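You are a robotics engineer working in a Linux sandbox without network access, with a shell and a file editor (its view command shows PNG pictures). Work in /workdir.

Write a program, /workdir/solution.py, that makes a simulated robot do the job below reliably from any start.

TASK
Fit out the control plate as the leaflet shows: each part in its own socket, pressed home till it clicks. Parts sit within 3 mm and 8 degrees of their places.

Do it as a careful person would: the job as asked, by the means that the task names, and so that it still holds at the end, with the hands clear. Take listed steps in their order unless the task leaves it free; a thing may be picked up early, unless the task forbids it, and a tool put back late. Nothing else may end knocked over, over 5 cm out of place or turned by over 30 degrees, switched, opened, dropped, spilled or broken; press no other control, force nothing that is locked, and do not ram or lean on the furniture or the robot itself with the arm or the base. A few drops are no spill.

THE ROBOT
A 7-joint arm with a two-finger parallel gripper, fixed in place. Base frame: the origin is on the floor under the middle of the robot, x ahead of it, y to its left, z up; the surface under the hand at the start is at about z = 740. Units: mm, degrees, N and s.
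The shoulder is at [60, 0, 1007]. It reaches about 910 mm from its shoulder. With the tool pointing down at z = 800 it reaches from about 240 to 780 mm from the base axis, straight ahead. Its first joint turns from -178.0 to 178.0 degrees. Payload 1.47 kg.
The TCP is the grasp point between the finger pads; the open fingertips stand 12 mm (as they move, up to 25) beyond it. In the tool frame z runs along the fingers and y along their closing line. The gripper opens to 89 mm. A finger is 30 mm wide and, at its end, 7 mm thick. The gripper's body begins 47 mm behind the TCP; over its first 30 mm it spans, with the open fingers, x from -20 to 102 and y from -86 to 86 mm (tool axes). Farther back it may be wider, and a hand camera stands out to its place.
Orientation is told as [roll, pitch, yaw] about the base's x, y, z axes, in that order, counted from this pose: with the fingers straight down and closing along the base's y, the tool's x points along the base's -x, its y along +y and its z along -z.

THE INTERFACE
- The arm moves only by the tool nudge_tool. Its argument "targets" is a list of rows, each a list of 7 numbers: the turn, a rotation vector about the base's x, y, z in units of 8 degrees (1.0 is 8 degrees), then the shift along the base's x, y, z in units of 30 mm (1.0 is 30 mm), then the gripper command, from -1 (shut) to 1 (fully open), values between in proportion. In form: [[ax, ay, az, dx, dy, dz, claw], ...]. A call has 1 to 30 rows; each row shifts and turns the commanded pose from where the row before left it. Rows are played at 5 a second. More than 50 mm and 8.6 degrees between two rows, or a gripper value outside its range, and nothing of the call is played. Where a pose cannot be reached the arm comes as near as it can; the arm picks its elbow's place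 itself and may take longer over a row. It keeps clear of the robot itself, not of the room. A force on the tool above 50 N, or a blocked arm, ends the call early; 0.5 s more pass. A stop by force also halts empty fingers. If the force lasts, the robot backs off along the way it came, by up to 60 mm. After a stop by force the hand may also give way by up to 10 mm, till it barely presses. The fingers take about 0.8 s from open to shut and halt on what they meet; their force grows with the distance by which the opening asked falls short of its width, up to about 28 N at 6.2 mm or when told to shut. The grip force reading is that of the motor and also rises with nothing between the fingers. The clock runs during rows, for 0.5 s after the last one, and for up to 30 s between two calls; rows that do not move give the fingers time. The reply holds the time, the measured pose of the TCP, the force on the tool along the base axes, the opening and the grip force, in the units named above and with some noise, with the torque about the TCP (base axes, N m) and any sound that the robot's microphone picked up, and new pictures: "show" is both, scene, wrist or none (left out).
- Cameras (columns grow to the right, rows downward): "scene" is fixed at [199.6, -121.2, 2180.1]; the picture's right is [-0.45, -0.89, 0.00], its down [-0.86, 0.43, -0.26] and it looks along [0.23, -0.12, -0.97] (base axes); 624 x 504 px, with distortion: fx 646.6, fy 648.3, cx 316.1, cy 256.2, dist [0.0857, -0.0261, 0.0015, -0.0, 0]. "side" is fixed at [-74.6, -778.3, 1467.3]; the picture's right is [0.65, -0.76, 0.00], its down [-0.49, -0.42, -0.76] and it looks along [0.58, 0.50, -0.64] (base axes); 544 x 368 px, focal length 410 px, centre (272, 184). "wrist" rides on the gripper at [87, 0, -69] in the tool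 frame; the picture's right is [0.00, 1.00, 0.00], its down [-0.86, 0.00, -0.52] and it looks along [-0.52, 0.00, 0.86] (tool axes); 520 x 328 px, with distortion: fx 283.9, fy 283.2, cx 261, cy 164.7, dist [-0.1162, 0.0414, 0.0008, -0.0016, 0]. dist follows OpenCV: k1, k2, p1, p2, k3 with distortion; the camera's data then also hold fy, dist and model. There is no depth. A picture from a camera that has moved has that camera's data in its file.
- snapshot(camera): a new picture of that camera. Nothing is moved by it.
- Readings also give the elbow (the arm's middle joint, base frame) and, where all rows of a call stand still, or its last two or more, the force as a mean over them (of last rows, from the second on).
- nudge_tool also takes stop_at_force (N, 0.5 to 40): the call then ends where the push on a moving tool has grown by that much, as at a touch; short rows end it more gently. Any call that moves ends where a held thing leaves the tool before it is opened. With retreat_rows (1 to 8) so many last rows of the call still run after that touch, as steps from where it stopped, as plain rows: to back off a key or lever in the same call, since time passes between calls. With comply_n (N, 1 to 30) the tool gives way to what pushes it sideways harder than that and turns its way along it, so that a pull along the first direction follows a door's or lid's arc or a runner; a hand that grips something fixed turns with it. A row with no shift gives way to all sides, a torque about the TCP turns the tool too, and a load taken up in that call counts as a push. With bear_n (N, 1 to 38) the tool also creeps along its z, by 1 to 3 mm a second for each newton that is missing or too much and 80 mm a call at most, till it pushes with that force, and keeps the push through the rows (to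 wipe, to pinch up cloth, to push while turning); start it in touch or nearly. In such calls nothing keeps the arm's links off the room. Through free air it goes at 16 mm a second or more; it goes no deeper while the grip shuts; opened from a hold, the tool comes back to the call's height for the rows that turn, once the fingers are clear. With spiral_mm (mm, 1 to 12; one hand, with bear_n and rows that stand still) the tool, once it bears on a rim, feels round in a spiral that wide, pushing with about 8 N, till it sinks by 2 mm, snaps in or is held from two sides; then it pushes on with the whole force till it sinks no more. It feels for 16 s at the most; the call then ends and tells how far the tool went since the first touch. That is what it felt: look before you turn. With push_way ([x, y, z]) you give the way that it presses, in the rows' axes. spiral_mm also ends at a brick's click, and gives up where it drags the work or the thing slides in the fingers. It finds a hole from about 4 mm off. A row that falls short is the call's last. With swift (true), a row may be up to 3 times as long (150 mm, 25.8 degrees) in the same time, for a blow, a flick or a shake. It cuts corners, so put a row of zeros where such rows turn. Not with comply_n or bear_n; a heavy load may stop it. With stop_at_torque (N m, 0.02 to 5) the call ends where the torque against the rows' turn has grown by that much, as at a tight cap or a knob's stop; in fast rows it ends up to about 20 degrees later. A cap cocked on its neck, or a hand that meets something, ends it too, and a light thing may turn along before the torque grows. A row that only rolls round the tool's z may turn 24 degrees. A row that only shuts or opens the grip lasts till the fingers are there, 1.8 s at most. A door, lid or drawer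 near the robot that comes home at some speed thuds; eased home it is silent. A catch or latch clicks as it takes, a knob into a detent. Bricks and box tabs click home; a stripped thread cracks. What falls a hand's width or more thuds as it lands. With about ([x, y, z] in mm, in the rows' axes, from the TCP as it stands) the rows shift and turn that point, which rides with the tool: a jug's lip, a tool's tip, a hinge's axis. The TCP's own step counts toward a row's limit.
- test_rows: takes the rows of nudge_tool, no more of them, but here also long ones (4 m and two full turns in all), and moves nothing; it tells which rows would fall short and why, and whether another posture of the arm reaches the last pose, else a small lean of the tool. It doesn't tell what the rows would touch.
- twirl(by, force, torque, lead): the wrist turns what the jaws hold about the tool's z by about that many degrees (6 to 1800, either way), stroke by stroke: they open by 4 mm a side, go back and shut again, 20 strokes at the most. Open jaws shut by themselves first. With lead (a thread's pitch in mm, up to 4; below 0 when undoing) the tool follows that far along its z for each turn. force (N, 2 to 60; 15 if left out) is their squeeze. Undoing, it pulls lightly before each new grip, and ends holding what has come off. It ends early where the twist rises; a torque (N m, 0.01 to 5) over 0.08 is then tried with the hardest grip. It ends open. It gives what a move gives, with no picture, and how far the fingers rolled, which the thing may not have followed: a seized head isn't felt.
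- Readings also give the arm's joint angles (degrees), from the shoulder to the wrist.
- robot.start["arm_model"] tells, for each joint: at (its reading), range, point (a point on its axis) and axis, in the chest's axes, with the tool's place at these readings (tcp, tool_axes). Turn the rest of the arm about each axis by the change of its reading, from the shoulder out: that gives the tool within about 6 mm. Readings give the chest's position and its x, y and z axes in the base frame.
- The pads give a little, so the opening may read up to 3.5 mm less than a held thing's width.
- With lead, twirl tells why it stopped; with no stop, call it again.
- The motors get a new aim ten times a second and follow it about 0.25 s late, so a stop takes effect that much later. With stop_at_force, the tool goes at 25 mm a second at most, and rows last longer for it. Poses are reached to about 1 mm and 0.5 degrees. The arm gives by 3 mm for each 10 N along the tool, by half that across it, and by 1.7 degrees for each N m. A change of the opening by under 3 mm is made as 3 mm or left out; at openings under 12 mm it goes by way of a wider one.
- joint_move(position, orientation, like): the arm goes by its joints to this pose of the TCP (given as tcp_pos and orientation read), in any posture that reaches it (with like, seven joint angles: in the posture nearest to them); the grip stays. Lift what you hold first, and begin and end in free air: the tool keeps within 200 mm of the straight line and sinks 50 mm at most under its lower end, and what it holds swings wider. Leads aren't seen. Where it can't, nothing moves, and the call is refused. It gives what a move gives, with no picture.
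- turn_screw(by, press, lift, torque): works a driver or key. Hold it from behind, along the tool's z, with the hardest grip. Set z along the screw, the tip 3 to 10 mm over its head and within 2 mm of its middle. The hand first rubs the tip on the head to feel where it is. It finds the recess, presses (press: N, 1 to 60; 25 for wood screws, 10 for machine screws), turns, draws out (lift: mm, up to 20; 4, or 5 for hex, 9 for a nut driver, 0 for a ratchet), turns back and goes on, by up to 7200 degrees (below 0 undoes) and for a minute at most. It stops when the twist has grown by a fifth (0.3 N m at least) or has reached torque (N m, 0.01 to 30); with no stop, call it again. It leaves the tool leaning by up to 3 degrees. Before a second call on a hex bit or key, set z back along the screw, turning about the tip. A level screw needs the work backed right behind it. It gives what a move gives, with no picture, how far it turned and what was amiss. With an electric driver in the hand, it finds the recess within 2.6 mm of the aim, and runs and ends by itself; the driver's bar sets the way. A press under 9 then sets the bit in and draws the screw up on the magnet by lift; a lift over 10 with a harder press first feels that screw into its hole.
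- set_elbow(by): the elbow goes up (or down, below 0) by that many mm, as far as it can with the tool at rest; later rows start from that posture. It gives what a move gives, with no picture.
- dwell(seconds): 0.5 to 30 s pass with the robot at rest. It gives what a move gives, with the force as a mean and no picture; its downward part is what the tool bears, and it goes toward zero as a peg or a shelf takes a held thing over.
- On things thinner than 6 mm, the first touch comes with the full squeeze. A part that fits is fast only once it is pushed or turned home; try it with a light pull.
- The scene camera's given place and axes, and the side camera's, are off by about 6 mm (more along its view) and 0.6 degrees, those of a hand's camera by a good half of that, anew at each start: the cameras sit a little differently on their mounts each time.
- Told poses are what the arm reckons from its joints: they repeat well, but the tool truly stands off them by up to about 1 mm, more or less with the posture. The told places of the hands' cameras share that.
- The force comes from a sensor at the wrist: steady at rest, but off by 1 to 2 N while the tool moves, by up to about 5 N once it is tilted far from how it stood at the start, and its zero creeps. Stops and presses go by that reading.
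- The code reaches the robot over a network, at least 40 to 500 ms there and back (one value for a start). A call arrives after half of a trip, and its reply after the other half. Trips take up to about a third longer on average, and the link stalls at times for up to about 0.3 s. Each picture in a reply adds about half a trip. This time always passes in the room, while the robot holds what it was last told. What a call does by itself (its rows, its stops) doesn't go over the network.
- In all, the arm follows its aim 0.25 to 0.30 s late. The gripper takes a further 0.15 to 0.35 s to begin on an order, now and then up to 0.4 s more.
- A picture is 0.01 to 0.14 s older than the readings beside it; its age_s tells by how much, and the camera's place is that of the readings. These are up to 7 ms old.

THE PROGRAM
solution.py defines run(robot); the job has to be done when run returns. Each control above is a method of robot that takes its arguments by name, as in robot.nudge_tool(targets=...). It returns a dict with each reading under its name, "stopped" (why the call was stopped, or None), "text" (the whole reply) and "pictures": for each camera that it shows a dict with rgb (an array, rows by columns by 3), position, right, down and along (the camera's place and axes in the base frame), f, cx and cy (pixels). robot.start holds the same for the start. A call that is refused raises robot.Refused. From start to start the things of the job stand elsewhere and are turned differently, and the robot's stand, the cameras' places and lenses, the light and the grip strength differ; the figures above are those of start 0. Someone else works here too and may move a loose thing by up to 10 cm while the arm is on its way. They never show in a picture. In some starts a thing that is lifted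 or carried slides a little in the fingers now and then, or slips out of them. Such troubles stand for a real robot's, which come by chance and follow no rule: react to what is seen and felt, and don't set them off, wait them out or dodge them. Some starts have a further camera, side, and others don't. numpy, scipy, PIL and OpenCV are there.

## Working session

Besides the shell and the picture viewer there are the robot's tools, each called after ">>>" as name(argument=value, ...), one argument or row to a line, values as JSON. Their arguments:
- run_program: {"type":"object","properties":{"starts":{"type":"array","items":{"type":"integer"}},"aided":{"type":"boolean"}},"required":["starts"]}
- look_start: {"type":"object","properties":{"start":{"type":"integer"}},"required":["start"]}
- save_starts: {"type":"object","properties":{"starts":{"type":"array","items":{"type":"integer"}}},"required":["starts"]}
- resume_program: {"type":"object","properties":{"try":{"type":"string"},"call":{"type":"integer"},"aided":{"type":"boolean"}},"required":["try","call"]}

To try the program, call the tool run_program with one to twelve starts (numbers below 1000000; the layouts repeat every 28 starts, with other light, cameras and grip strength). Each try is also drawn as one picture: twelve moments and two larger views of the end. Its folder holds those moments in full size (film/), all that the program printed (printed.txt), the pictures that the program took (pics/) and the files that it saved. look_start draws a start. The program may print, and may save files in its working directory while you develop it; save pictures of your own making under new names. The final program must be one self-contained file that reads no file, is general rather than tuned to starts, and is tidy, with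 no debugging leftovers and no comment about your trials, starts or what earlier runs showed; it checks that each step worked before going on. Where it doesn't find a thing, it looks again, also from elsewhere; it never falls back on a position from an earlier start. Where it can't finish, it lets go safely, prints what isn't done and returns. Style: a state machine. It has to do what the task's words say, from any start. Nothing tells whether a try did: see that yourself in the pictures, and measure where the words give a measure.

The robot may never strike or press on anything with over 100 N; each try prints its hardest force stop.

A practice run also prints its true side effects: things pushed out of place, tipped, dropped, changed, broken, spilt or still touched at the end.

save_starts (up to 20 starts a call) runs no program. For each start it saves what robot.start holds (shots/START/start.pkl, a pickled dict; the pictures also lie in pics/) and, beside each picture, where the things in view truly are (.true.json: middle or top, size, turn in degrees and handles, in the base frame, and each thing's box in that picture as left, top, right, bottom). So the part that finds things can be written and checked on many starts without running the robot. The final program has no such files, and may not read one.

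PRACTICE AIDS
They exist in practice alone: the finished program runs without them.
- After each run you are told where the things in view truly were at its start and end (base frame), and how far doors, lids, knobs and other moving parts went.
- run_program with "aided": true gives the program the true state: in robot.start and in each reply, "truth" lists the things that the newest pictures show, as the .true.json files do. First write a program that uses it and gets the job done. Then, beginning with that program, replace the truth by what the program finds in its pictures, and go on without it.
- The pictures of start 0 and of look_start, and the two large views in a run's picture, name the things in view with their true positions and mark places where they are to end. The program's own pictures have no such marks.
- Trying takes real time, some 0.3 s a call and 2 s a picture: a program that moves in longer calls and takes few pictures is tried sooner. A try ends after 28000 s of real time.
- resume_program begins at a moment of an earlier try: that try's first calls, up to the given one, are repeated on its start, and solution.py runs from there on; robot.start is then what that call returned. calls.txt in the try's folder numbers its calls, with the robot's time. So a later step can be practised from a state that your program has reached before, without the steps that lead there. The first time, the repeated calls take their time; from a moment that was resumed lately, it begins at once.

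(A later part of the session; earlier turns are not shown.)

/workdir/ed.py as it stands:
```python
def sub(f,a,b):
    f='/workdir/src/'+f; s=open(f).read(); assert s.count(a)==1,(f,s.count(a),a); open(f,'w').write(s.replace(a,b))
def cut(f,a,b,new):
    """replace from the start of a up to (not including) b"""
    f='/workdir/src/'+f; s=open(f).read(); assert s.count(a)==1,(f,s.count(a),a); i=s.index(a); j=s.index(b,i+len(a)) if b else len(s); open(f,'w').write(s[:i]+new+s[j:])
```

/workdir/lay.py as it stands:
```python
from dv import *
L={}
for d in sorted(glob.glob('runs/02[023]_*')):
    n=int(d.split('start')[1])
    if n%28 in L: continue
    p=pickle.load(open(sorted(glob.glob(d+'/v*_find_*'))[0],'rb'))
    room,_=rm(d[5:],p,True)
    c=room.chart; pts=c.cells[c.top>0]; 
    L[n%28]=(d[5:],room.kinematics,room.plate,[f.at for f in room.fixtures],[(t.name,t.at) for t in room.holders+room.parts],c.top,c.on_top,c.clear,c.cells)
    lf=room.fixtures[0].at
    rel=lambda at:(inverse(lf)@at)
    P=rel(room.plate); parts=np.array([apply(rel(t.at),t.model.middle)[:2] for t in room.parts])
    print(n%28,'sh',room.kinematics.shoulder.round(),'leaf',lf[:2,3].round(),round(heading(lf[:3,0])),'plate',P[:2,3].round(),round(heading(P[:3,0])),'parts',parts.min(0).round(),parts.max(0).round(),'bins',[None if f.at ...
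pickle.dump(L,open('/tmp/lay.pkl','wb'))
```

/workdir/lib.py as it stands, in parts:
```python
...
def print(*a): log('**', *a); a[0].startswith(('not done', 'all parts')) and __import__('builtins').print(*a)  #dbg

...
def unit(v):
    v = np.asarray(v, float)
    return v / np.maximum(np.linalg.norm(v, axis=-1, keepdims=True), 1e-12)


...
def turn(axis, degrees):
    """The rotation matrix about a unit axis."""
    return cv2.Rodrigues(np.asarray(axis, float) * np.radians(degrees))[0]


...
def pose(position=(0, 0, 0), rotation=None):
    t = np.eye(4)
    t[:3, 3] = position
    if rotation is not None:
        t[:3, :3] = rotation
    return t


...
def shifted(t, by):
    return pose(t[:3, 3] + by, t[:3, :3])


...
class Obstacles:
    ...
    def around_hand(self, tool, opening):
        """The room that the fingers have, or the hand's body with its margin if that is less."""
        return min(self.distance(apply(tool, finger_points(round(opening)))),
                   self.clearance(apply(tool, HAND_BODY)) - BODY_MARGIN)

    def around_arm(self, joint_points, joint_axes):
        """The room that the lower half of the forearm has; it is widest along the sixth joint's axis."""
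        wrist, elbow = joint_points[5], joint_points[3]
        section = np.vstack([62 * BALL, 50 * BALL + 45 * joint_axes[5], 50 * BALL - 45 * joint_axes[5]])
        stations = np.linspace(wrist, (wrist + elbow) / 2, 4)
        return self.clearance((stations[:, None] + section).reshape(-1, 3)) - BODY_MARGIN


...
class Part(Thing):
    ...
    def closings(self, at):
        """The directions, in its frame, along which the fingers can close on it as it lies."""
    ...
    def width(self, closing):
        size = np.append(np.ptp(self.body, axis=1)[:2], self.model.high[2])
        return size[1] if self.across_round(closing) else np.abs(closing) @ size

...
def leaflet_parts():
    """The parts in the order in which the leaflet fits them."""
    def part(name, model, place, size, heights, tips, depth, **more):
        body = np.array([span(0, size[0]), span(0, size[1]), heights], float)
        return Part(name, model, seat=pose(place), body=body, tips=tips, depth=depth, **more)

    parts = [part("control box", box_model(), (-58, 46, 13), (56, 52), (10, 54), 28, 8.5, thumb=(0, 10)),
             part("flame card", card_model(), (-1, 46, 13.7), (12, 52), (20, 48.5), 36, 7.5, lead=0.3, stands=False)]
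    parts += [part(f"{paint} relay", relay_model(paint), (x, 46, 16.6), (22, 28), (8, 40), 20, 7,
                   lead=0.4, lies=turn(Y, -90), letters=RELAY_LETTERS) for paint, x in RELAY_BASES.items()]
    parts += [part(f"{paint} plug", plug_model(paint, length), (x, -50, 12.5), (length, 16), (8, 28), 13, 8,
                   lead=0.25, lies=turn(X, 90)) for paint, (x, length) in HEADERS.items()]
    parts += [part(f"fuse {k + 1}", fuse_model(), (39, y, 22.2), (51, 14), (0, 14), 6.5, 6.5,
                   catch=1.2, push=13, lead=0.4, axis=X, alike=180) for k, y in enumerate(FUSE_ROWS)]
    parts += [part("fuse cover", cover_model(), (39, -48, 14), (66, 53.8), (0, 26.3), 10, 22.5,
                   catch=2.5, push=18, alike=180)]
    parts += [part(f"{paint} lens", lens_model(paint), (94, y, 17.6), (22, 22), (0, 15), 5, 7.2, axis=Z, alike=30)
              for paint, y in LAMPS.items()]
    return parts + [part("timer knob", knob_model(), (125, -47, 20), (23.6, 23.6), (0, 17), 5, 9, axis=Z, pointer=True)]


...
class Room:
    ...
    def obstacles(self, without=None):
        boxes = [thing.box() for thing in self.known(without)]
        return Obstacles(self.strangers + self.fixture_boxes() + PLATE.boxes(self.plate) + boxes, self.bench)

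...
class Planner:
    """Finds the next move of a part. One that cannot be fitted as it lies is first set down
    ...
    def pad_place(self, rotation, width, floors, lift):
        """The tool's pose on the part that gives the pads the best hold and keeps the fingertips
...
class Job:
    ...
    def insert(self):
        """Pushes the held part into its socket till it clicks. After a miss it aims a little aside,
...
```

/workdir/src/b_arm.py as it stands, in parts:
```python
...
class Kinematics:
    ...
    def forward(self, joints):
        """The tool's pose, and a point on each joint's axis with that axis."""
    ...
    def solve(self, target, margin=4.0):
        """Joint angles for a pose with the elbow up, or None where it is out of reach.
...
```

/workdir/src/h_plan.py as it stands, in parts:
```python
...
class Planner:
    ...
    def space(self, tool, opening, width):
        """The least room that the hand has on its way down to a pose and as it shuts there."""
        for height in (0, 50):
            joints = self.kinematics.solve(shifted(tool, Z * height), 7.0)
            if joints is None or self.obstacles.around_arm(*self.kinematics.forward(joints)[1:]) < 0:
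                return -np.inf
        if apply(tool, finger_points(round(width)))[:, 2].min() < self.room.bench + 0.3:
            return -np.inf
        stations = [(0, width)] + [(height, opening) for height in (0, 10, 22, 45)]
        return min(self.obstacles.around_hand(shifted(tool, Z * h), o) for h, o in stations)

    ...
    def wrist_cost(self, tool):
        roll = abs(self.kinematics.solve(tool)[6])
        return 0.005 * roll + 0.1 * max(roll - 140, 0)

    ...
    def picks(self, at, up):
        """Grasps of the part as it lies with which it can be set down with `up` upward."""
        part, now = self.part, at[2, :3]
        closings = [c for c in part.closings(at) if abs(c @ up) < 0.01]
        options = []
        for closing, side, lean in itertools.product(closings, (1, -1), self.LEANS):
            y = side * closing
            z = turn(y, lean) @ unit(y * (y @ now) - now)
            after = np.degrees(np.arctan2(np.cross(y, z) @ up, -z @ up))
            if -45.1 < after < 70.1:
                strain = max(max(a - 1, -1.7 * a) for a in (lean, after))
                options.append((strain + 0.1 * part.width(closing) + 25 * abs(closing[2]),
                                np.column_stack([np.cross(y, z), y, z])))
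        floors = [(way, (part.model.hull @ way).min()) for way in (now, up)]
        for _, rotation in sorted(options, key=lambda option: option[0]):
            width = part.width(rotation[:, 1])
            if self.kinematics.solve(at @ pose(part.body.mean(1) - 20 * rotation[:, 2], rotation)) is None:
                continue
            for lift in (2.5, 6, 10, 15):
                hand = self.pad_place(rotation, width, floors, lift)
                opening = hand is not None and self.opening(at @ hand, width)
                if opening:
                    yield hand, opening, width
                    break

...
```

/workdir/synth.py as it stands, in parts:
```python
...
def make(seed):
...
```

View /tmp/m.png

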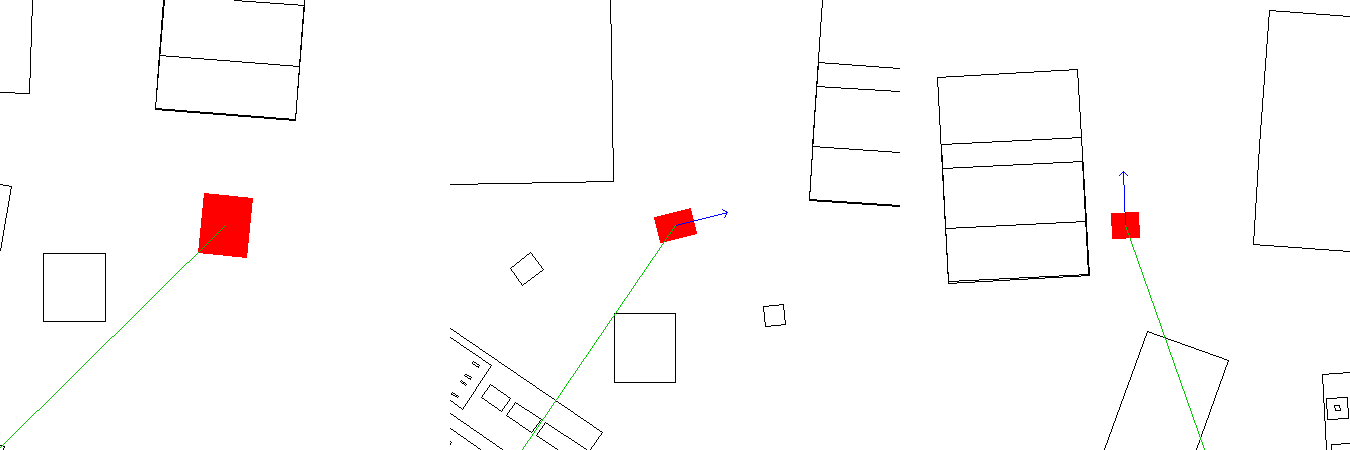

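```bash
cd /workdir && cat > /tmp/t.py <<'E'
import sys; sys.path.insert(0,'/workdir')
from synth import *
for s,name in ((1017,'fuse cover'),(1046,'orange relay'),(1113,'brown plug')):
    room=make(s); part=next(p for p in room.parts if p.name==name); K=room.kinematics
    for p in room.parts[:room.parts.index(part)]: p.at=room.plate@p.seat; p.fitted=True
    P=Planner(room,part); at=part.at; now=at[2,:3]; print(name)
    for closing,side,lean in itertools.product(part.closings(at),(1,-1),range(-45,81,5)):
        y=side*closing; z=turn(y,lean)@unit(y*(y@now)-now); rot=np.column_stack([np.cross(y,z),y,z]); w=part.width(y)
        q=K.solve(at@pose(part.body.mean(1)-20*z,rot),-3)
        if q is None: continue
        h=P.pad_place(rot,w,[(now,(part.model.hull@now).min())],2.5)
        if h is None: print(y,lean,'no pad'); continue
        t=at@h; q=K.solve(t,0); 
        if q is None: continue
        print(y,lean,q.round(),K.solve(t,7) is not None,K.solve(shifted(t,Z*50),7) is not None,'arm',P.obstacles.around_arm(*K.forward(q)[1:]).round(),'hand',round(P.obstacles.around_hand(t,w+8),1))
E
timeout 200 python3 /tmp/t.py
```

```text
fuse cover
[-0. -1. -0.] 55 [-52.  84.  -0.  31.  65.  41. -89.] False True arm 26.0 hand 22.4
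[-0. -1. -0.] 60 [-52.  84.  -0.  34.  75.  41. -98.] False True arm 26.0 hand 12.9
[-0. -1. -0.] 65 [ -53.   84.   -0.   35.   84.   42. -106.] False True arm 26.0 hand 3.2
[-0. -1. -0.] 70 [ -54.   84.   -0.   37.   92.   44. -114.] False True arm 26.0 hand -6.6
orange relay
[0. 1. 0.] 60 [-26.  86.  -0.  29. -72.  44.  96.] False True arm 26.0 hand 9.7
[0. 1. 0.] 65 [-26.  86.  -0.  31. -81.  45. 104.] False True arm 22.0 hand 4.2
[0. 1. 0.] 70 [-25.  88.  -0.  31. -88.  47. 110.] False True arm 12.0 hand -5.6
[0. 1. 0.] 75 [-25.  90.  -0.  29. -95.  50. 115.] False True arm -0.0 hand -15.6
brown plug
[1. 0. 0.] -45 [ 18.  57.   0.  77. -77.  11. -92.] True True arm 26.0 hand -15.4
[1. 0. 0.] -40 [  18.   57.    0.   77.  -56.   13. -112.] True True arm 26.0 hand -17.4
[1. 0. 0.] -35 [  19.   57.    0.   76.  -38.   16. -129.] True True arm 26.0 hand -19.6
[1. 0. 0.] -30 [  20.   58.    0.   72.  -24.   23. -142.] True True arm 26.0 hand -21.8
[1. 0. 0.] -25 [  21.   60.    0.   66.  -15.   31. -150.] True True arm 26.0 hand -21.8
[1. 0. 0.] -20 [  21.   64.    0.   58.  -10.   40. -155.] True True arm 26.0 hand -22.3
[1. 0. 0.] -15 [  20.   70.    0.   44.   -6.   52. -158.] True True arm 26.0 hand -26.7
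[-1. -0. -0.] 15 [20. 70.  0. 44. -6. 52. 22.] True True arm 26.0 hand -26.7
[-1. -0. -0.] 20 [ 21.  64.   0.  58. -10.  40.  25.] True True arm 26.0 hand -22.3
[-1. -0. -0.] 25 [ 21.  60.   0.  66. -15.  31.  30.] True True arm 26.0 hand -21.8
[-1. -0. -0.] 30 [ 20.  58.   0.  72. -24.  23.  38.] True True arm 26.0 hand -21.8
[-1. -0. -0.] 35 [ 19.  57.   0.  76. -38.  16.  51.] True True arm 26.0 hand -19.6
[-1. -0. -0.] 40 [ 18.  57.   0.  77. -56.  13.  68.] True True arm 26.0 hand -17.4
[-1. -0. -0.] 45 [ 18.  57.   0.  77. -77.  11.  88.] True True arm 26.0 hand -15.4
[-1. -0. -0.] 55 [ 32.  67.   0.  71.  71. -26. -51.] True True arm 26.0 hand -13.2
[-1. -0. -0.] 60 [ 31.  68.   0.  76.  54. -32. -33.] True True arm 11.0 hand -14.2
[-1. -0. -0.] 65 [ 31.  70.   0.  78.  45. -39. -24.] True True arm -10.0 hand -11.3
[-1. -0. -0.] 70 [ 31.  74.   0.  76.  40. -45. -20.] True True arm -21.0 hand -12.6
[-1. -0. -0.] 75 [ 30.  78.   0.  73.  37. -50. -18.] True True arm -45.0 hand -15.6
[-1. -0. -0.] 80 [ 30.  82.   0.  68.  35. -55. -17.] True True arm -69.0 hand -25.5
```

```bash
cd /workdir && cat > /tmp/e5.py <<'E'
import sys,re; sys.path.insert(0,'/workdir')
from ed import *
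sub('h_plan.py','''            joints = self.kinematics.solve(shifted(tool, Z * height), 7.0)
''','''            joints = self.kinematics.solve(shifted(tool, Z * height), 7.0 if self.margin > 0.5 else 2.0)
''')
sub('h_plan.py','''- 20 * rotation[:, 2], rotation)) is None:''','''- 20 * rotation[:, 2], rotation), 0.0) is None:''')
sub('h_plan.py','''        roll = abs(self.kinematics.solve(tool)[6])''','''        roll = abs(self.kinematics.solve(tool, 0.0)[6])''')
E
python3 /tmp/e5.py; python3 build.py; export OMP_NUM_THREADS=1 OPENBLAS_NUM_THREADS=1; timeout 100 python3 synth.py 1017 1018; timeout 100 python3 synth.py 1046 1047;  (timeout 480 python3 synth.py 200 250 > /tmp/s0.txt 2>&1 & timeout 480 python3 synth.py 300 350 > /tmp/s1.txt 2>&1; wait); cat /tmp/s0.txt /tmp/s1.txt | grep -E "FAIL|NOVIEW|B|!|sss|Error"; cat /tmp/s0.txt /tmp/s1.txt | wc -l
```

```text
1017 [ 573. -257.] 170 F F sF sF sF sF sF sF F F s!F F F F | 8s 1
1046 [ 534. -229.] 56 F F s!sF sF ssF ssF sF sF F F F F sF F | 12s 1
95
```

```bash
cd /workdir; grep -H -A1 "lost after" runs/0{15,17,19,20,22,23}_*/log.txt | grep -v "^--" | sed 's/runs\///; s/\/log.txt.//' | awk '/lost after/{a=$0;next}{print substr(a,1,100), $2,$3,$4}' | sed 's/  */ /g'
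```

```text
015_start28 lost after 5.0 height 90.42 on plate [-41.37 49.66 151.55] 0.0 flame card: slipped
015_start38 lost after 6.2 height 54.69 on plate [-95.11 153.28 99.79] 0.0 orange relay: slipped
015_start38 lost after 5.8 height 28.89 on plate [ 110.22 -197.94 62.29] 13.3 green plug: slipped
015_start41 lost after 4.8 height 56.84 on plate [-92.97 147.46 107.44] 39.8 control box: slipped
015_start41 lost after 4.8 height 40.3 on plate [-358.66 -123.93 77.94] 0.0 green plug: slipped
015_start41 lost after 4.8 height 54.82 on plate [ -58.22 -129.53 93.24] 0.0 brown plug: slipped
015_start41 lost after 2.8 height 54.23 on plate [-282.58 -199.3 86.24] 0.0 white plug: slipped
015_start42 lost after 6.8 height 55.82 on plate [ -66.89 -128.77 93.68] 0.0 brown plug: slipped
015_start42 lost after 5.3 height 71.22 on plate [-63.22 -65.36 108.98] 0.0 brown plug: slipped
015_start46 lost after 4.3 height 58.54 on plate [ 198.09 -101.15 103.33] 0.0 yellow relay: slipped
015_start47 lost after 15.1 height 39.52 on plate [ 152.68 -165.13 71.89] 0.0 orange relay: slipped
015_start47 lost after 5.2 height 40.87 on plate [230.86 -73.35 85.49] 0.0 yellow relay: slipped
015_start47 lost after 5.9 height 72.9 on plate [-93.83 -99.14 111.49] 0.0 brown plug: slipped
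015_start48 lost after 5.0 height 53.2 on plate [182.95 -13.62 91.04] 0.0 white plug: slipped
015_start48 lost after 11.5 height 70.15 on plate [ 35.58 -38.42 98.94] 0.0 fuse 1: slipped
017_start28 lost after 12.8 height 42.77 on plate [ 121.2 -129.12 81.93] 0.0 blue relay: slipped
017_start51 lost after 8.8 height 40.59 on plate [ -2.08 130.41 101.23] 0.0 flame card: slipped
017_start53 lost after 7.0 height 55.1 on plate [79.47 40.53 99.91] 0.0 blue relay: slipped
017_start54 lost after 6.7 height 30.6 on plate [-167.08 -210.06 69.16] 0.0 white plug: slipped
017_start54 lost after 5.2 height 17.98 on plate [ -86.75 -171.32 51.96] 0.0 white plug: slipped
019_start30 lost after 20.0 height 36.48 on plate [153.28 169.28 70.29] 0.0 orange relay: slipped
019_start74 lost after 4.2 height 40.23 on plate [ 40.5 -61.48 71.93] 0.0 ~ 854.2 thud
020_start64 lost after 4.2 height 62.03 on plate [ 175.46 -186.46 106.95] 0.0 blue relay: slipped
020_start64 lost after 7.3 height 29.21 on plate [ -93.64 -168.11 69.45] 0.0 white plug: slipped
020_start65 lost after 4.6 height 27.74 on plate [-296.14 -55.03 55.4 ] 0.0 brown plug: slipped
020_start67 lost after 5.6 height 54.88 on plate [ 111.44 -215.32 104.22] 30.4 control box: slipped
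022_start105 lost after 6.6 height 55.57 on plate [226.17 -98.48 100.88] 0.0 blue relay: slipped
022_start96 lost after 1.6 height 14.09 on plate [ 63.01 -206.28 45.21] 0.0 fuse 1: slipped
022_start98 lost after 3.9 height 39.87 on plate [ -7.04 147.5 68.57] 0.0 yellow relay: slipped
022_start98 lost after 11.9 height 27.24 on plate [317.45 3.51 67.87] 0.0 yellow relay: slipped
022_start98 lost after 5.5 height 56.48 on plate [-174.81 -130.12 94.87] 0.0 brown plug: slipped
023_start108 lost after 3.7 height 91.38 on plate [-275.45 -11.45 152.76] 0.0 flame card: slipped
023_start108 lost after 6.7 height 28.04 on plate [-463.1 33.82 66.36] 34.0 flame card: slipped
023_start111 lost after 2.8 height 40.52 on plate [ -16.87 -214.68 90.85] 41.5 control box: slipped
023_start111 lost after 8.1 height 55.28 on plate [ 40.32 -128.47 87.75] 0.0 fuse 1: slipped
023_start113 lost after 6.8 height 43.31 on plate [-387.26 -144.28 82.83] 13.2 green plug: slipped
023_start116 lost after 3.4 height 40.23 on plate [ 90.45 -183.57 85.29] 0.0 blue relay: slipped
023_start116 lost after 5.4 height 39.75 on plate [-225.78 29.98 77.89] 0.0 green plug: slipped
023_start116 lost after 16.8 height 21.34 on plate [-248.68 30.28 49.09] 0.0 brown plug: slipped
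023_start116 lost after 5.3 height 25.14 on plate [-304.84 47.89 52.49] 0.0 white plug: slipped
023_start116 lost after 5.6 height 26.95 on plate [-289.84 42.11 62.69] 0.0 ~ 1228.5 None
```

>>> run_program(
  starts=[120,121,122,123,124,130,134,135,137,138,142,147],
  aided=true,
)

```text
start 120: the program ran to its end; ended at 1312 s after 737 calls; force stops 0; side effects: none; picture: runs/025_start120/film.png
truly, at the start (base frame, mm): control plate middle [576.0, -240.0, 762.0], turned -98.0 degrees; control box middle [486.0, -36.0, 767.0], turned -45.0 degrees; orange relay middle [371.0, -562.0, 751.0], turned 134.0 degrees; blue relay middle [277.0, -402.0, 751.0], turned 162.0 degrees; yellow relay middle [402.0, -382.0, 751.0], turned -30.0 degrees; flame card middle [535.0, 42.0, 770.0], turned -90.0 degrees; green terminal plug middle [475.0, 177.0, 748.0], turned -30.0 degrees; brown terminal plug middle [612.0, -34.0, 748.0], turned 88.0 degrees; white terminal plug middle [438.0, -112.0, 748.0], turned 139.0 degrees; ceramic fuse middle [438.0, -479.0, 747.0], turned -121.0 degrees; ceramic fuse middle [706.0, -454.0, 747.0], turned 125.0 degrees; fuse cover middle [565.0, -687.0, 753.0], turned 52.0 degrees; red lamp lens middle [375.0, -233.0, 749.0], turned -176.0 degrees; green lamp lens middle [757.0, -12.0, 749.0], turned 163.0 degrees; timer knob middle [305.0, -55.0, 749.0], turned -170.0 degrees; plug block middle [535.0, 75.0, 746.0], turned -90.0 degrees
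truly, at the end (base frame, mm): control plate middle [576.0, -239.0, 762.0], turned -98.0 degrees; control box middle [629.0, -188.0, 781.0], turned -98.0 degrees; orange relay middle [616.0, -283.0, 777.0], turned -98.0 degrees; blue relay middle [610.0, -324.0, 777.0], turned -98.0 degrees; yellow relay middle [604.0, -364.0, 777.0], turned -98.0 degrees; flame card middle [622.0, -245.0, 779.0], turned -98.0 degrees; green terminal plug middle [541.0, -126.0, 767.0], turned -98.0 degrees; brown terminal plug middle [534.0, -175.0, 767.0], turned -98.0 degrees; white terminal plug middle [529.0, -212.0, 767.0], turned -98.0 degrees; ceramic fuse middle [535.0, -273.0, 769.0], turned -98.0 degrees; ceramic fuse middle [510.0, -270.0, 770.0], turned 82.0 degrees; fuse cover middle [523.0, -271.0, 769.0], turned 82.0 degrees; red lamp lens middle [535.0, -328.0, 768.0], turned 115.0 degrees; green lamp lens middle [497.0, -323.0, 768.0], turned 75.0 degrees; timer knob middle [511.0, -356.0, 769.0], turned -97.0 degrees; plug block middle [535.0, 75.0, 746.0], turned -90.0 degrees
all parts are fitted

start 121: the program ran to its end; ended at 1231 s after 743 calls; force stops 0; side effects: none; picture: runs/025_start121/film.png
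truly, at the start (base frame, mm): control plate middle [440.0, -249.0, 762.0], turned -149.0 degrees; control box middle [628.0, -35.0, 767.0], turned -67.0 degrees; orange relay middle [379.0, -605.0, 751.0], turned 56.0 degrees; blue relay middle [652.0, -364.0, 751.0], turned 16.0 degrees; yellow relay middle [722.0, -215.0, 751.0], turned 101.0 degrees; flame card middle [544.0, 59.0, 770.0], turned -103.0 degrees; green terminal plug middle [689.0, 150.0, 748.0], turned -145.0 degrees; brown terminal plug middle [723.0, -47.0, 748.0], turned 155.0 degrees; white terminal plug middle [469.0, 142.0, 748.0], turned -37.0 degrees; ceramic fuse middle [737.0, -272.0, 747.0], turned 25.0 degrees; ceramic fuse middle [646.0, -294.0, 747.0], turned 145.0 degrees; fuse cover middle [525.0, -488.0, 753.0], turned -92.0 degrees; red lamp lens middle [368.0, -432.0, 749.0], turned -116.0 degrees; green lamp lens middle [650.0, -227.0, 749.0], turned -130.0 degrees; timer knob middle [653.0, -125.0, 749.0], turned -63.0 degrees; plug block middle [552.0, 91.0, 746.0], turned -103.0 degrees
truly, at the end (base frame, mm): control plate middle [440.0, -249.0, 762.0], turned -149.0 degrees; control box middle [514.0, -258.0, 781.0], turned -149.0 degrees; orange relay middle [432.0, -308.0, 777.0], turned -149.0 degrees; blue relay middle [397.0, -329.0, 777.0], turned -149.0 degrees; yellow relay middle [361.0, -350.0, 777.0], turned -149.0 degrees; flame card middle [465.0, -288.0, 779.0], turned -149.0 degrees; green terminal plug middle [507.0, -150.0, 767.0], turned -149.0 degrees; brown terminal plug middle [464.0, -176.0, 767.0], turned -149.0 degrees; white terminal plug middle [432.0, -195.0, 767.0], turned -149.0 degrees; ceramic fuse middle [389.0, -238.0, 769.0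], turned 31.0 degrees; ceramic fuse middle [376.0, -217.0, 769.0], turned -149.0 degrees; fuse cover middle [382.0, -228.0, 769.0], turned 31.0 degrees; red lamp lens middle [345.0, -274.0, 768.0], turned -25.0 degrees; green lamp lens middle [326.0, -241.0, 768.0], turned -59.0 degrees; timer knob middle [309.0, -274.0, 769.0], turned -149.0 degrees; plug block middle [552.0, 91.0, 746.0], turned -103.0 degrees
all parts are fitted

start 122: the program ran to its end; ended at 1168 s after 643 calls; force stops 0; side effects: none; picture: runs/025_start122/film.png
truly, at the start (base frame, mm): control plate middle [540.0, -190.0, 762.0], turned -90.0 degrees; control box middle [661.0, 21.0, 767.0], turned -7.0 degrees; orange relay middle [682.0, -133.0, 751.0], turned 100.0 degrees; blue relay middle [399.0, -342.0, 751.0], turned -145.0 degrees; yellow relay middle [474.0, -420.0, 751.0], turned 45.0 degrees; flame card middle [535.0, 92.0, 770.0], turned -90.0 degrees; green terminal plug middle [311.0, -112.0, 748.0], turned -113.0 degrees; brown terminal plug middle [725.0, 103.0, 748.0], turned -61.0 degrees; white terminal plug middle [450.0, 33.0, 748.0], turned -22.0 degrees; ceramic fuse middle [368.0, -182.0, 747.0], turned -132.0 degrees; ceramic fuse middle [464.0, -487.0, 747.0], turned -45.0 degrees; fuse cover middle [355.0, -552.0, 753.0], turned -97.0 degrees; red lamp lens middle [690.0, -252.0, 749.0], turned 148.0 degrees; green lamp lens middle [421.0, -110.0, 749.0], turned -125.0 degrees; timer knob middle [390.0, 109.0, 749.0], turned 105.0 degrees; plug block middle [535.0, 125.0, 746.0], turned -90.0 degrees
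truly, at the end (base frame, mm): control plate middle [540.0, -190.0, 762.0], turned -90.0 degrees; control box middle [586.0, -132.0, 781.0], turned -90.0 degrees; orange relay middle [586.0, -228.0, 777.0], turned -90.0 degrees; blue relay middle [586.0, -269.0, 777.0], turned -90.0 degrees; yellow relay middle [586.0, -310.0, 777.0], turned -90.0 degrees; flame card middle [587.0, -189.0, 779.0], turned -90.0 degrees; green terminal plug middle [490.0, -82.0, 767.0], turned -90.0 degrees; brown terminal plug middle [490.0, -132.0, 767.0], turned -90.0 degrees; white terminal plug middle [490.0, -170.0, 767.0], turned -90.0 degrees; ceramic fuse middle [505.0, -230.0, 769.0], turned 90.0 degrees; ceramic fuse middle [480.0, -229.0, 770.0], turned -90.0 degrees; fuse cover middle [492.0, -229.0, 769.0], turned -90.0 degrees; red lamp lens middle [512.0, -284.0, 768.0], turned 77.0 degrees; green lamp lens middle [474.0, -284.0, 768.0], turned 157.0 degrees; timer knob middle [493.0, -315.0, 769.0], turned -90.0 degrees; plug block middle [535.0, 125.0, 746.0], turned -90.0 degrees
all parts are fitted

start 123: the program ran to its end; ended at 1149 s after 702 calls; force stops 0; side effects: none; picture: runs/025_start123/film.png
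truly, at the start (base frame, mm): control plate middle [425.0, -174.0, 762.0], turned 169.0 degrees; control box middle [316.0, 153.0, 767.0], turned 40.0 degrees; orange relay middle [692.0, -421.0, 751.0], turned 113.0 degrees; blue relay middle [657.0, -354.0, 751.0], turned -95.0 degrees; yellow relay middle [469.0, -342.0, 751.0], turned 141.0 degrees; flame card middle [560.0, 143.0, 770.0], turned -71.0 degrees; green terminal plug middle [637.0, -142.0, 748.0], turned -102.0 degrees; brown terminal plug middle [360.0, -3.0, 748.0], turned 132.0 degrees; white terminal plug middle [663.0, 52.0, 748.0], turned 4.0 degrees; ceramic fuse middle [309.0, -327.0, 747.0], turned -146.0 degrees; ceramic fuse middle [464.0, -444.0, 747.0], turned 172.0 degrees; fuse cover middle [550.0, -522.0, 753.0], turned -132.0 degrees; red lamp lens middle [644.0, -468.0, 749.0], turned 14.0 degrees; green lamp lens middle [582.0, -31.0, 749.0], turned -161.0 degrees; timer knob middle [723.0, -203.0, 749.0], turned -47.0 degrees
truly, at the end (base frame, mm): control plate middle [425.0, -174.0, 762.0], turned 169.0 degrees; control box middle [473.0, -230.0, 781.0], turned 169.0 degrees; orange relay middle [379.0, -212.0, 777.0], turned 169.0 degrees; blue relay middle [339.0, -204.0, 777.0], turned 169.0 degrees; yellow relay middle [298.0, -197.0, 777.0], turned 169.0 degrees; flame card middle [417.0, -220.0, 779.0], turned 169.0 degrees; green terminal plug middle [541.0, -145.0, 767.0], turned 169.0 degrees; brown terminal plug middle [492.0, -136.0, 767.0], turned 169.0 degrees; white terminal plug middle [454.0, -128.0, 767.0], turned 169.0 degrees; ceramic fuse middle [398.0, -107.0, 770.0], turned 169.0 degrees; ceramic fuse middle [394.0, -132.0, 770.0], turned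 169.0 degrees; fuse cover middle [396.0, -119.0, 769.0], turned 169.0 degrees; red lamp lens middle [338.0, -129.0, 768.0], turned 3.0 degrees; green lamp lens middle [345.0, -91.0, 768.0], turned -179.0 degrees; timer knob middle [311.0, -104.0, 769.0], turned 170.0 degrees; plug block middle [549.0, 175.0, 746.0], turned -71.0 degrees
all parts are fitted

start 124: the program ran to its end; ended at 1204 s after 711 calls; force stops 0; side effects: none; picture: runs/025_start124/film.png
truly, at the start (base frame, mm): control plate middle [445.0, -216.0, 762.0], turned 90.0 degrees; control box middle [652.0, -71.0, 767.0], turned 176.0 degrees; orange relay middle [655.0, -485.0, 751.0], turned -13.0 degrees; blue relay middle [589.0, -317.0, 751.0], turned 88.0 degrees; yellow relay middle [430.0, -527.0, 751.0], turned -94.0 degrees; flame card middle [498.0, 70.0, 770.0], turned -70.0 degrees; green terminal plug middle [638.0, 154.0, 748.0], turned 77.0 degrees; brown terminal plug middle [562.0, -4.0, 748.0], turned 113.0 degrees; white terminal plug middle [725.0, -18.0, 748.0], turned 69.0 degrees; ceramic fuse middle [519.0, -534.0, 747.0], turned -158.0 degrees; ceramic fuse middle [651.0, -150.0, 747.0], turned -17.0 degrees; fuse cover middle [639.0, -593.0, 753.0], turned 47.0 degrees; red lamp lens middle [329.0, -396.0, 749.0], turned -102.0 degrees; green lamp lens middle [569.0, -246.0, 749.0], turned -43.0 degrees; timer knob middle [577.0, -105.0, 749.0], turned 52.0 degrees
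truly, at the end (base frame, mm): control plate middle [445.0, -216.0, 762.0], turned 90.0 degrees; control box middle [400.0, -274.0, 781.0], turned 90.0 degrees; orange relay middle [399.0, -178.0, 777.0], turned 90.0 degrees; blue relay middle [399.0, -137.0, 777.0], turned 90.0 degrees; yellow relay middle [399.0, -96.0, 777.0], turned 90.0 degrees; flame card middle [400.0, -217.0, 779.0], turned 90.0 degrees; green terminal plug middle [496.0, -324.0, 767.0], turned 90.0 degrees; brown terminal plug middle [496.0, -274.0, 767.0], turned 90.0 degrees; white terminal plug middle [495.0, -236.0, 767.0], turned 90.0 degrees; ceramic fuse middle [506.0, -176.0, 769.0], turned 90.0 degrees; ceramic fuse middle [481.0, -177.0, 769.0], turned -90.0 degrees; fuse cover middle [493.0, -176.0, 769.0], turned 91.0 degrees; red lamp lens middle [473.0, -121.0, 768.0], turned -126.0 degrees; green lamp lens middle [511.0, -121.0, 768.0], turned -94.0 degrees; timer knob middle [492.0, -90.0, 769.0], turned 90.0 degrees; plug block middle [486.0, 101.0, 746.0], turned -70.0 degrees
all parts are fitted

start 130: the program ran to its end; ended at 1399 s after 742 calls; force stops 0; side effects: none; picture: runs/025_start130/film.png
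truly, at the start (base frame, mm): control plate middle [547.0, -159.0, 762.0], turned -90.0 degrees; control box middle [306.0, -33.0, 767.0], turned 57.0 degrees; orange relay middle [656.0, -528.0, 751.0], turned -68.0 degrees; blue relay middle [307.0, -563.0, 751.0], turned -156.0 degrees; yellow relay middle [367.0, -213.0, 751.0], turned -56.0 degrees; flame card middle [541.0, 85.0, 770.0], turned -91.0 degrees; green terminal plug middle [353.0, 115.0, 748.0], turned 15.0 degrees; brown terminal plug middle [653.0, 210.0, 748.0], turned 161.0 degrees; white terminal plug middle [425.0, -254.0, 748.0], turned 25.0 degrees; ceramic fuse middle [579.0, -462.0, 747.0], turned 163.0 degrees; ceramic fuse middle [506.0, -603.0, 747.0], turned 32.0 degrees; fuse cover middle [399.0, -418.0, 753.0], turned -18.0 degrees; red lamp lens middle [509.0, -528.0, 749.0], turned 174.0 degrees; green lamp lens middle [633.0, 34.0, 749.0], turned 103.0 degrees; timer knob middle [666.0, 77.0, 749.0], turned 172.0 degrees; plug block middle [541.0, 118.0, 746.0], turned -91.0 degrees
truly, at the end (base frame, mm): control plate middle [547.0, -159.0, 762.0], turned -90.0 degrees; control box middle [593.0, -101.0, 781.0], turned -90.0 degrees; orange relay middle [593.0, -197.0, 777.0], turned -90.0 degrees; blue relay middle [592.0, -238.0, 777.0], turned -90.0 degrees; yellow relay middle [592.0, -279.0, 777.0], turned -90.0 degrees; flame card middle [593.0, -158.0, 779.0], turned -90.0 degrees; green terminal plug middle [497.0, -52.0, 767.0], turned -90.0 degrees; brown terminal plug middle [497.0, -101.0, 767.0], turned -90.0 degrees; white terminal plug middle [497.0, -139.0, 767.0], turned -90.0 degrees; ceramic fuse middle [511.0, -199.0, 769.0], turned 90.0 degrees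; ceramic fuse middle [486.0, -199.0, 769.0], turned 90.0 degrees; fuse cover middle [499.0, -198.0, 769.0], turned -90.0 degrees; red lamp lens middle [519.0, -253.0, 768.0], turned 133.0 degrees; green lamp lens middle [481.0, -253.0, 768.0], turned -2.0 degrees; timer knob middle [499.0, -284.0, 769.0], turned -89.0 degrees; plug block middle [541.0, 118.0, 746.0], turned -91.0 degrees
all parts are fitted

start 134: the program ran to its end; ended at 1139 s after 707 calls; force stops 0; side effects: none; picture: runs/025_start134/film.png
truly, at the start (base frame, mm): control plate middle [561.0, -39.0, 762.0], turned -90.0 degrees; control box middle [304.0, 252.0, 767.0], turned 157.0 degrees; orange relay middle [296.0, -398.0, 751.0], turned -51.0 degrees; blue relay middle [452.0, -215.0, 751.0], turned 10.0 degrees; yellow relay middle [388.0, -295.0, 751.0], turned -28.0 degrees; flame card middle [552.0, 187.0, 770.0], turned -72.0 degrees; green terminal plug middle [690.0, 97.0, 748.0], turned 135.0 degrees; brown terminal plug middle [664.0, 215.0, 748.0], turned 119.0 degrees; white terminal plug middle [353.0, 127.0, 748.0], turned -120.0 degrees; ceramic fuse middle [392.0, -117.0, 747.0], turned -177.0 degrees; ceramic fuse middle [414.0, -39.0, 747.0], turned 36.0 degrees; fuse cover middle [353.0, -501.0, 753.0], turned -78.0 degrees; red lamp lens middle [465.0, -525.0, 749.0], turned -111.0 degrees; green lamp lens middle [411.0, 202.0, 749.0], turned 94.0 degrees; timer knob middle [458.0, 377.0, 749.0], turned -58.0 degrees; fuse cradle middle [560.0, -295.0, 744.0], turned -90.0 degrees
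truly, at the end (base frame, mm): control plate middle [561.0, -39.0, 762.0], turned -90.0 degrees; control box middle [607.0, 19.0, 781.0], turned -90.0 degrees; orange relay middle [607.0, -77.0, 777.0], turned -90.0 degrees; blue relay middle [607.0, -117.0, 777.0], turned -90.0 degrees; yellow relay middle [607.0, -159.0, 777.0], turned -90.0 degrees; flame card middle [608.0, -38.0, 779.0], turned -90.0 degrees; green terminal plug middle [511.0, 70.0, 767.0], turned -90.0 degrees; brown terminal plug middle [511.0, 19.0, 767.0], turned -91.0 degrees; white terminal plug middle [511.0, -18.0, 767.0], turned -90.0 degrees; ceramic fuse middle [501.0, -78.0, 769.0], turned 90.0 degrees; ceramic fuse middle [526.0, -78.0, 770.0], turned -90.0 degrees; fuse cover middle [513.0, -77.0, 769.0], turned -90.0 degrees; red lamp lens middle [533.0, -132.0, 768.0], turned -163.0 degrees; green lamp lens middle [495.0, -132.0, 768.0], turned -35.0 degrees; timer knob middle [514.0, -163.0, 769.0], turned -91.0 degrees; plug block middle [542.0, 218.0, 746.0], turned -72.0 degrees
all parts are fitted

start 135: the program ran to its end; ended at 1215 s after 732 calls; force stops 0; side effects: none; picture: runs/025_start135/film.png
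truly, at the start (base frame, mm): control plate middle [534.0, -198.0, 762.0], turned -87.0 degrees; control box middle [684.0, -14.0, 767.0], turned 81.0 degrees; orange relay middle [690.0, -505.0, 751.0], turned 134.0 degrees; blue relay middle [352.0, -278.0, 751.0], turned -12.0 degrees; yellow relay middle [674.0, -244.0, 751.0], turned -104.0 degrees; flame card middle [534.0, 80.0, 770.0], turned -92.0 degrees; green terminal plug middle [440.0, 219.0, 748.0], turned 76.0 degrees; brown terminal plug middle [389.0, -121.0, 748.0], turned 166.0 degrees; white terminal plug middle [732.0, 62.0, 748.0], turned -99.0 degrees; ceramic fuse middle [296.0, -501.0, 747.0], turned 45.0 degrees; ceramic fuse middle [312.0, -357.0, 747.0], turned -36.0 degrees; fuse cover middle [509.0, -512.0, 753.0], turned 57.0 degrees; red lamp lens middle [404.0, -593.0, 749.0], turned 13.0 degrees; green lamp lens middle [492.0, -6.0, 749.0], turned 174.0 degrees; timer knob middle [327.0, -3.0, 749.0], turned 30.0 degrees; plug block middle [535.0, 113.0, 746.0], turned -92.0 degrees
truly, at the end (base frame, mm): control plate middle [534.0, -198.0, 762.0], turned -87.0 degrees; control box middle [577.0, -138.0, 781.0], turned -87.0 degrees; orange relay middle [582.0, -234.0, 777.0], turned -87.0 degrees; blue relay middle [584.0, -275.0, 777.0], turned -87.0 degrees; yellow relay middle [586.0, -315.0, 777.0], turned -87.0 degrees; flame card middle [581.0, -195.0, 779.0], turned -87.0 degrees; green terminal plug middle [479.0, -92.0, 767.0], turned -87.0 degrees; brown terminal plug middle [482.0, -142.0, 767.0], turned -87.0 degrees; white terminal plug middle [483.0, -181.0, 767.0], turned -87.0 degrees; ceramic fuse middle [501.0, -239.0, 769.0], turned 93.0 degrees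; ceramic fuse middle [476.0, -240.0, 769.0], turned -87.0 degrees; fuse cover middle [488.0, -239.0, 769.0], turned 93.0 degrees; red lamp lens middle [511.0, -293.0, 768.0], turned 1.0 degrees; green lamp lens middle [473.0, -295.0, 768.0], turned 75.0 degrees; timer knob middle [493.0, -325.0, 769.0], turned -87.0 degrees; plug block middle [535.0, 113.0, 746.0], turned -92.0 degrees
all parts are fitted

start 137: the program ran to its end; ended at 1178 s after 667 calls; force stops 0; side effects: none; picture: runs/025_start137/film.png
truly, at the start (base frame, mm): control plate middle [385.0, -203.0, 762.0], turned -8.0 degrees; control box middle [390.0, -31.0, 767.0], turned -9.0 degrees; orange relay middle [514.0, -530.0, 751.0], turned -4.0 degrees; blue relay middle [322.0, -514.0, 751.0], turned 146.0 degrees; yellow relay middle [490.0, -592.0, 751.0], turned -109.0 degrees; flame card middle [538.0, 77.0, 770.0], turned -93.0 degrees; green terminal plug middle [697.0, -199.0, 748.0], turned -19.0 degrees; brown terminal plug middle [460.0, 14.0, 748.0], turned 3.0 degrees; white terminal plug middle [607.0, -47.0, 748.0], turned -89.0 degrees; ceramic fuse middle [648.0, -279.0, 747.0], turned -42.0 degrees; ceramic fuse middle [634.0, -341.0, 747.0], turned -139.0 degrees; fuse cover middle [430.0, -385.0, 753.0], turned -26.0 degrees; red lamp lens middle [707.0, -384.0, 749.0], turned 70.0 degrees; green lamp lens middle [591.0, 2.0, 749.0], turned -2.0 degrees; timer knob middle [371.0, 137.0, 749.0], turned -60.0 degrees; plug block middle [539.0, 110.0, 746.0], turned -93.0 degrees
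truly, at the end (base frame, mm): control plate middle [385.0, -203.0, 762.0], turned -8.0 degrees; control box middle [334.0, -149.0, 780.0], turned -8.0 degrees; orange relay middle [429.0, -163.0, 777.0], turned -8.0 degrees; blue relay middle [470.0, -170.0, 777.0], turned -8.0 degrees; yellow relay middle [510.0, -176.0, 777.0], turned -8.0 degrees; flame card middle [391.0, -158.0, 779.0], turned -8.0 degrees; green terminal plug middle [271.0, -237.0, 767.0], turned -9.0 degrees; brown terminal plug middle [321.0, -244.0, 767.0], turned -9.0 degrees; white terminal plug middle [358.0, -250.0, 767.0], turned -9.0 degrees; ceramic fuse middle [415.0, -269.0, 769.0], turned -8.0 degrees; ceramic fuse middle [419.0, -244.0, 769.0], turned 172.0 degrees; fuse cover middle [416.0, -257.0, 769.0], turned -9.0 degrees; red lamp lens middle [474.0, -245.0, 768.0], turned 87.0 degrees; green lamp lens middle [468.0, -283.0, 768.0], turned -6.0 degrees; timer knob middle [502.0, -268.0, 769.0], turned -8.0 degrees; plug block middle [539.0, 110.0, 746.0], turned -93.0 degrees
all parts are fitted

start 138: the program ran to its end; ended at 1851 s after 1072 calls; force stops 0; side effects: none; picture: runs/025_start138/film.png
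truly, at the start (base frame, mm): control plate middle [649.0, -97.0, 762.0], turned -90.0 degrees; control box middle [586.0, 353.0, 767.0], turned 131.0 degrees; orange relay middle [692.0, -482.0, 751.0], turned -178.0 degrees; blue relay middle [467.0, -121.0, 751.0], turned 173.0 degrees; yellow relay middle [740.0, -278.0, 751.0], turned 27.0 degrees; flame card middle [635.0, 192.0, 770.0], turned -90.0 degrees; green terminal plug middle [755.0, 170.0, 748.0], turned -97.0 degrees; brown terminal plug middle [570.0, 105.0, 748.0], turned 96.0 degrees; white terminal plug middle [437.0, 97.0, 748.0], turned -35.0 degrees; ceramic fuse middle [452.0, -289.0, 747.0], turned 51.0 degrees; ceramic fuse middle [764.0, -35.0, 747.0], turned 81.0 degrees; fuse cover middle [498.0, -372.0, 753.0], turned -177.0 degrees; red lamp lens middle [573.0, -395.0, 749.0], turned 109.0 degrees; green lamp lens middle [824.0, 231.0, 749.0], turned 31.0 degrees; timer knob middle [887.0, 169.0, 749.0], turned -174.0 degrees; fuse cradle middle [660.0, -295.0, 744.0], turned -90.0 degrees
truly, at the end (base frame, mm): control plate middle [649.0, -97.0, 762.0], turned -91.0 degrees; control box middle [695.0, -39.0, 781.0], turned -91.0 degrees; orange relay middle [695.0, -135.0, 777.0], turned -91.0 degrees; blue relay middle [694.0, -176.0, 777.0], turned -91.0 degrees; yellow relay middle [694.0, -217.0, 777.0], turned -91.0 degrees; flame card middle [695.0, -96.0, 779.0], turned -91.0 degrees; green terminal plug middle [600.0, 12.0, 767.0], turned -91.0 degrees; brown terminal plug middle [599.0, -38.0, 767.0], turned -90.0 degrees; white terminal plug middle [599.0, -77.0, 767.0], turned -91.0 degrees; ceramic fuse middle [613.0, -136.0, 769.0], turned -91.0 degrees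; ceramic fuse middle [588.0, -136.0, 769.0], turned 89.0 degrees; fuse cover middle [601.0, -135.0, 769.0], turned 90.0 degrees; red lamp lens middle [620.0, -191.0, 768.0], turned 48.0 degrees; green lamp lens middle [582.0, -190.0, 768.0], turned -56.0 degrees; timer knob middle [601.0, -221.0, 769.0], turned -89.0 degrees; plug block middle [635.0, 225.0, 746.0], turned -90.0 degrees
all parts are fitted

start 142: the program ran to its end; ended at 1160 s after 717 calls; force stops 0; side effects: none; picture: runs/025_start142/film.png
truly, at the start (base frame, mm): control plate middle [403.0, -191.0, 762.0], turned -8.0 degrees; control box middle [656.0, -47.0, 767.0], turned 54.0 degrees; orange relay middle [572.0, -36.0, 751.0], turned -15.0 degrees; blue relay middle [628.0, -143.0, 751.0], turned -135.0 degrees; yellow relay middle [549.0, -500.0, 751.0], turned -55.0 degrees; flame card middle [563.0, 88.0, 770.0], turned -87.0 degrees; green terminal plug middle [504.0, -35.0, 748.0], turned -16.0 degrees; brown terminal plug middle [692.0, 57.0, 748.0], turned 165.0 degrees; white terminal plug middle [685.0, 209.0, 748.0], turned -39.0 degrees; ceramic fuse middle [431.0, -505.0, 747.0], turned -36.0 degrees; ceramic fuse middle [679.0, -248.0, 747.0], turned -172.0 degrees; fuse cover middle [354.0, -376.0, 753.0], turned -138.0 degrees; red lamp lens middle [717.0, -502.0, 749.0], turned -32.0 degrees; green lamp lens middle [624.0, -246.0, 749.0], turned 98.0 degrees; timer knob middle [414.0, 218.0, 749.0], turned 128.0 degrees; fuse cradle middle [560.0, -395.0, 744.0], turned -90.0 degrees
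truly, at the end (base frame, mm): control plate middle [403.0, -191.0, 762.0], turned -8.0 degrees; control box middle [352.0, -137.0, 781.0], turned -8.0 degrees; orange relay middle [447.0, -151.0, 777.0], turned -8.0 degrees; blue relay middle [487.0, -157.0, 777.0], turned -8.0 degrees; yellow relay middle [528.0, -163.0, 777.0], turned -8.0 degrees; flame card middle [408.0, -145.0, 779.0], turned -8.0 degrees; green terminal plug middle [289.0, -224.0, 767.0], turned -8.0 degrees; brown terminal plug middle [338.0, -231.0, 767.0], turned -8.0 degrees; white terminal plug middle [376.0, -237.0, 767.0], turned -9.0 degrees; ceramic fuse middle [437.0, -232.0, 769.0], turned -8.0 degrees; ceramic fuse middle [432.0, -256.0, 770.0], turned 172.0 degrees; fuse cover middle [434.0, -244.0, 769.0], turned -8.0 degrees; red lamp lens middle [491.0, -232.0, 768.0], turned 9.0 degrees; green lamp lens middle [486.0, -270.0, 768.0], turned 98.0 degrees; timer knob middle [519.0, -255.0, 769.0], turned -8.0 degrees; plug block middle [561.0, 121.0, 746.0], turned -87.0 degrees
all parts are fitted

start 147: the program ran to its end; ended at 1375 s after 776 calls; force stops 0; side effects: none; picture: runs/025_start147/film.png
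truly, at the start (base frame, mm): control plate middle [430.0, 76.0, 762.0], turned -175.0 degrees; control box middle [685.0, 200.0, 767.0], turned 169.0 degrees; orange relay middle [723.0, -168.0, 751.0], turned 123.0 degrees; blue relay middle [610.0, -347.0, 751.0], turned -156.0 degrees; yellow relay middle [544.0, -260.0, 751.0], turned 24.0 degrees; flame card middle [566.0, 378.0, 770.0], turned -60.0 degrees; green terminal plug middle [626.0, 314.0, 748.0], turned 125.0 degrees; brown terminal plug middle [757.0, 263.0, 748.0], turned -2.0 degrees; white terminal plug middle [449.0, 262.0, 748.0], turned 55.0 degrees; ceramic fuse middle [428.0, -104.0, 747.0], turned -118.0 degrees; ceramic fuse middle [539.0, -174.0, 747.0], turned -108.0 degrees; fuse cover middle [741.0, -86.0, 753.0], turned 63.0 degrees; red lamp lens middle [515.0, -325.0, 749.0], turned -11.0 degrees; green lamp lens middle [627.0, 56.0, 749.0], turned -63.0 degrees; timer knob middle [753.0, 86.0, 749.0], turned 139.0 degrees; fuse cradle middle [610.0, -145.0, 744.0], turned -90.0 degrees
truly, at the end (base frame, mm): control plate middle [430.0, 76.0, 762.0], turned -175.0 degrees; control box middle [491.0, 35.0, 781.0], turned -175.0 degrees; orange relay middle [395.0, 27.0, 777.0], turned -175.0 degrees; blue relay middle [355.0, 24.0, 777.0], turned -175.0 degrees; yellow relay middle [314.0, 20.0, 777.0], turned -175.0 degrees; flame card middle [434.0, 30.0, 779.0], turned -175.0 degrees; green terminal plug middle [533.0, 135.0, 767.0], turned -175.0 degrees; brown terminal plug middle [484.0, 131.0, 767.0], turned -175.0 degrees; white terminal plug middle [446.0, 128.0, 767.0], turned -176.0 degrees; ceramic fuse middle [386.0, 133.0, 769.0], turned -175.0 degrees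; ceramic fuse middle [388.0, 108.0, 769.0], turned 5.0 degrees; fuse cover middle [387.0, 121.0, 769.0], turned 5.0 degrees; red lamp lens middle [334.0, 96.0, 768.0], turned 37.0 degrees; green lamp lens middle [330.0, 134.0, 768.0], turned -77.0 degrees; timer knob middle [301.0, 112.0, 769.0], turned -174.0 degrees; fuse cradle middle [610.0, -145.0, 744.0], turned -90.0 degrees
all parts are fitted
```

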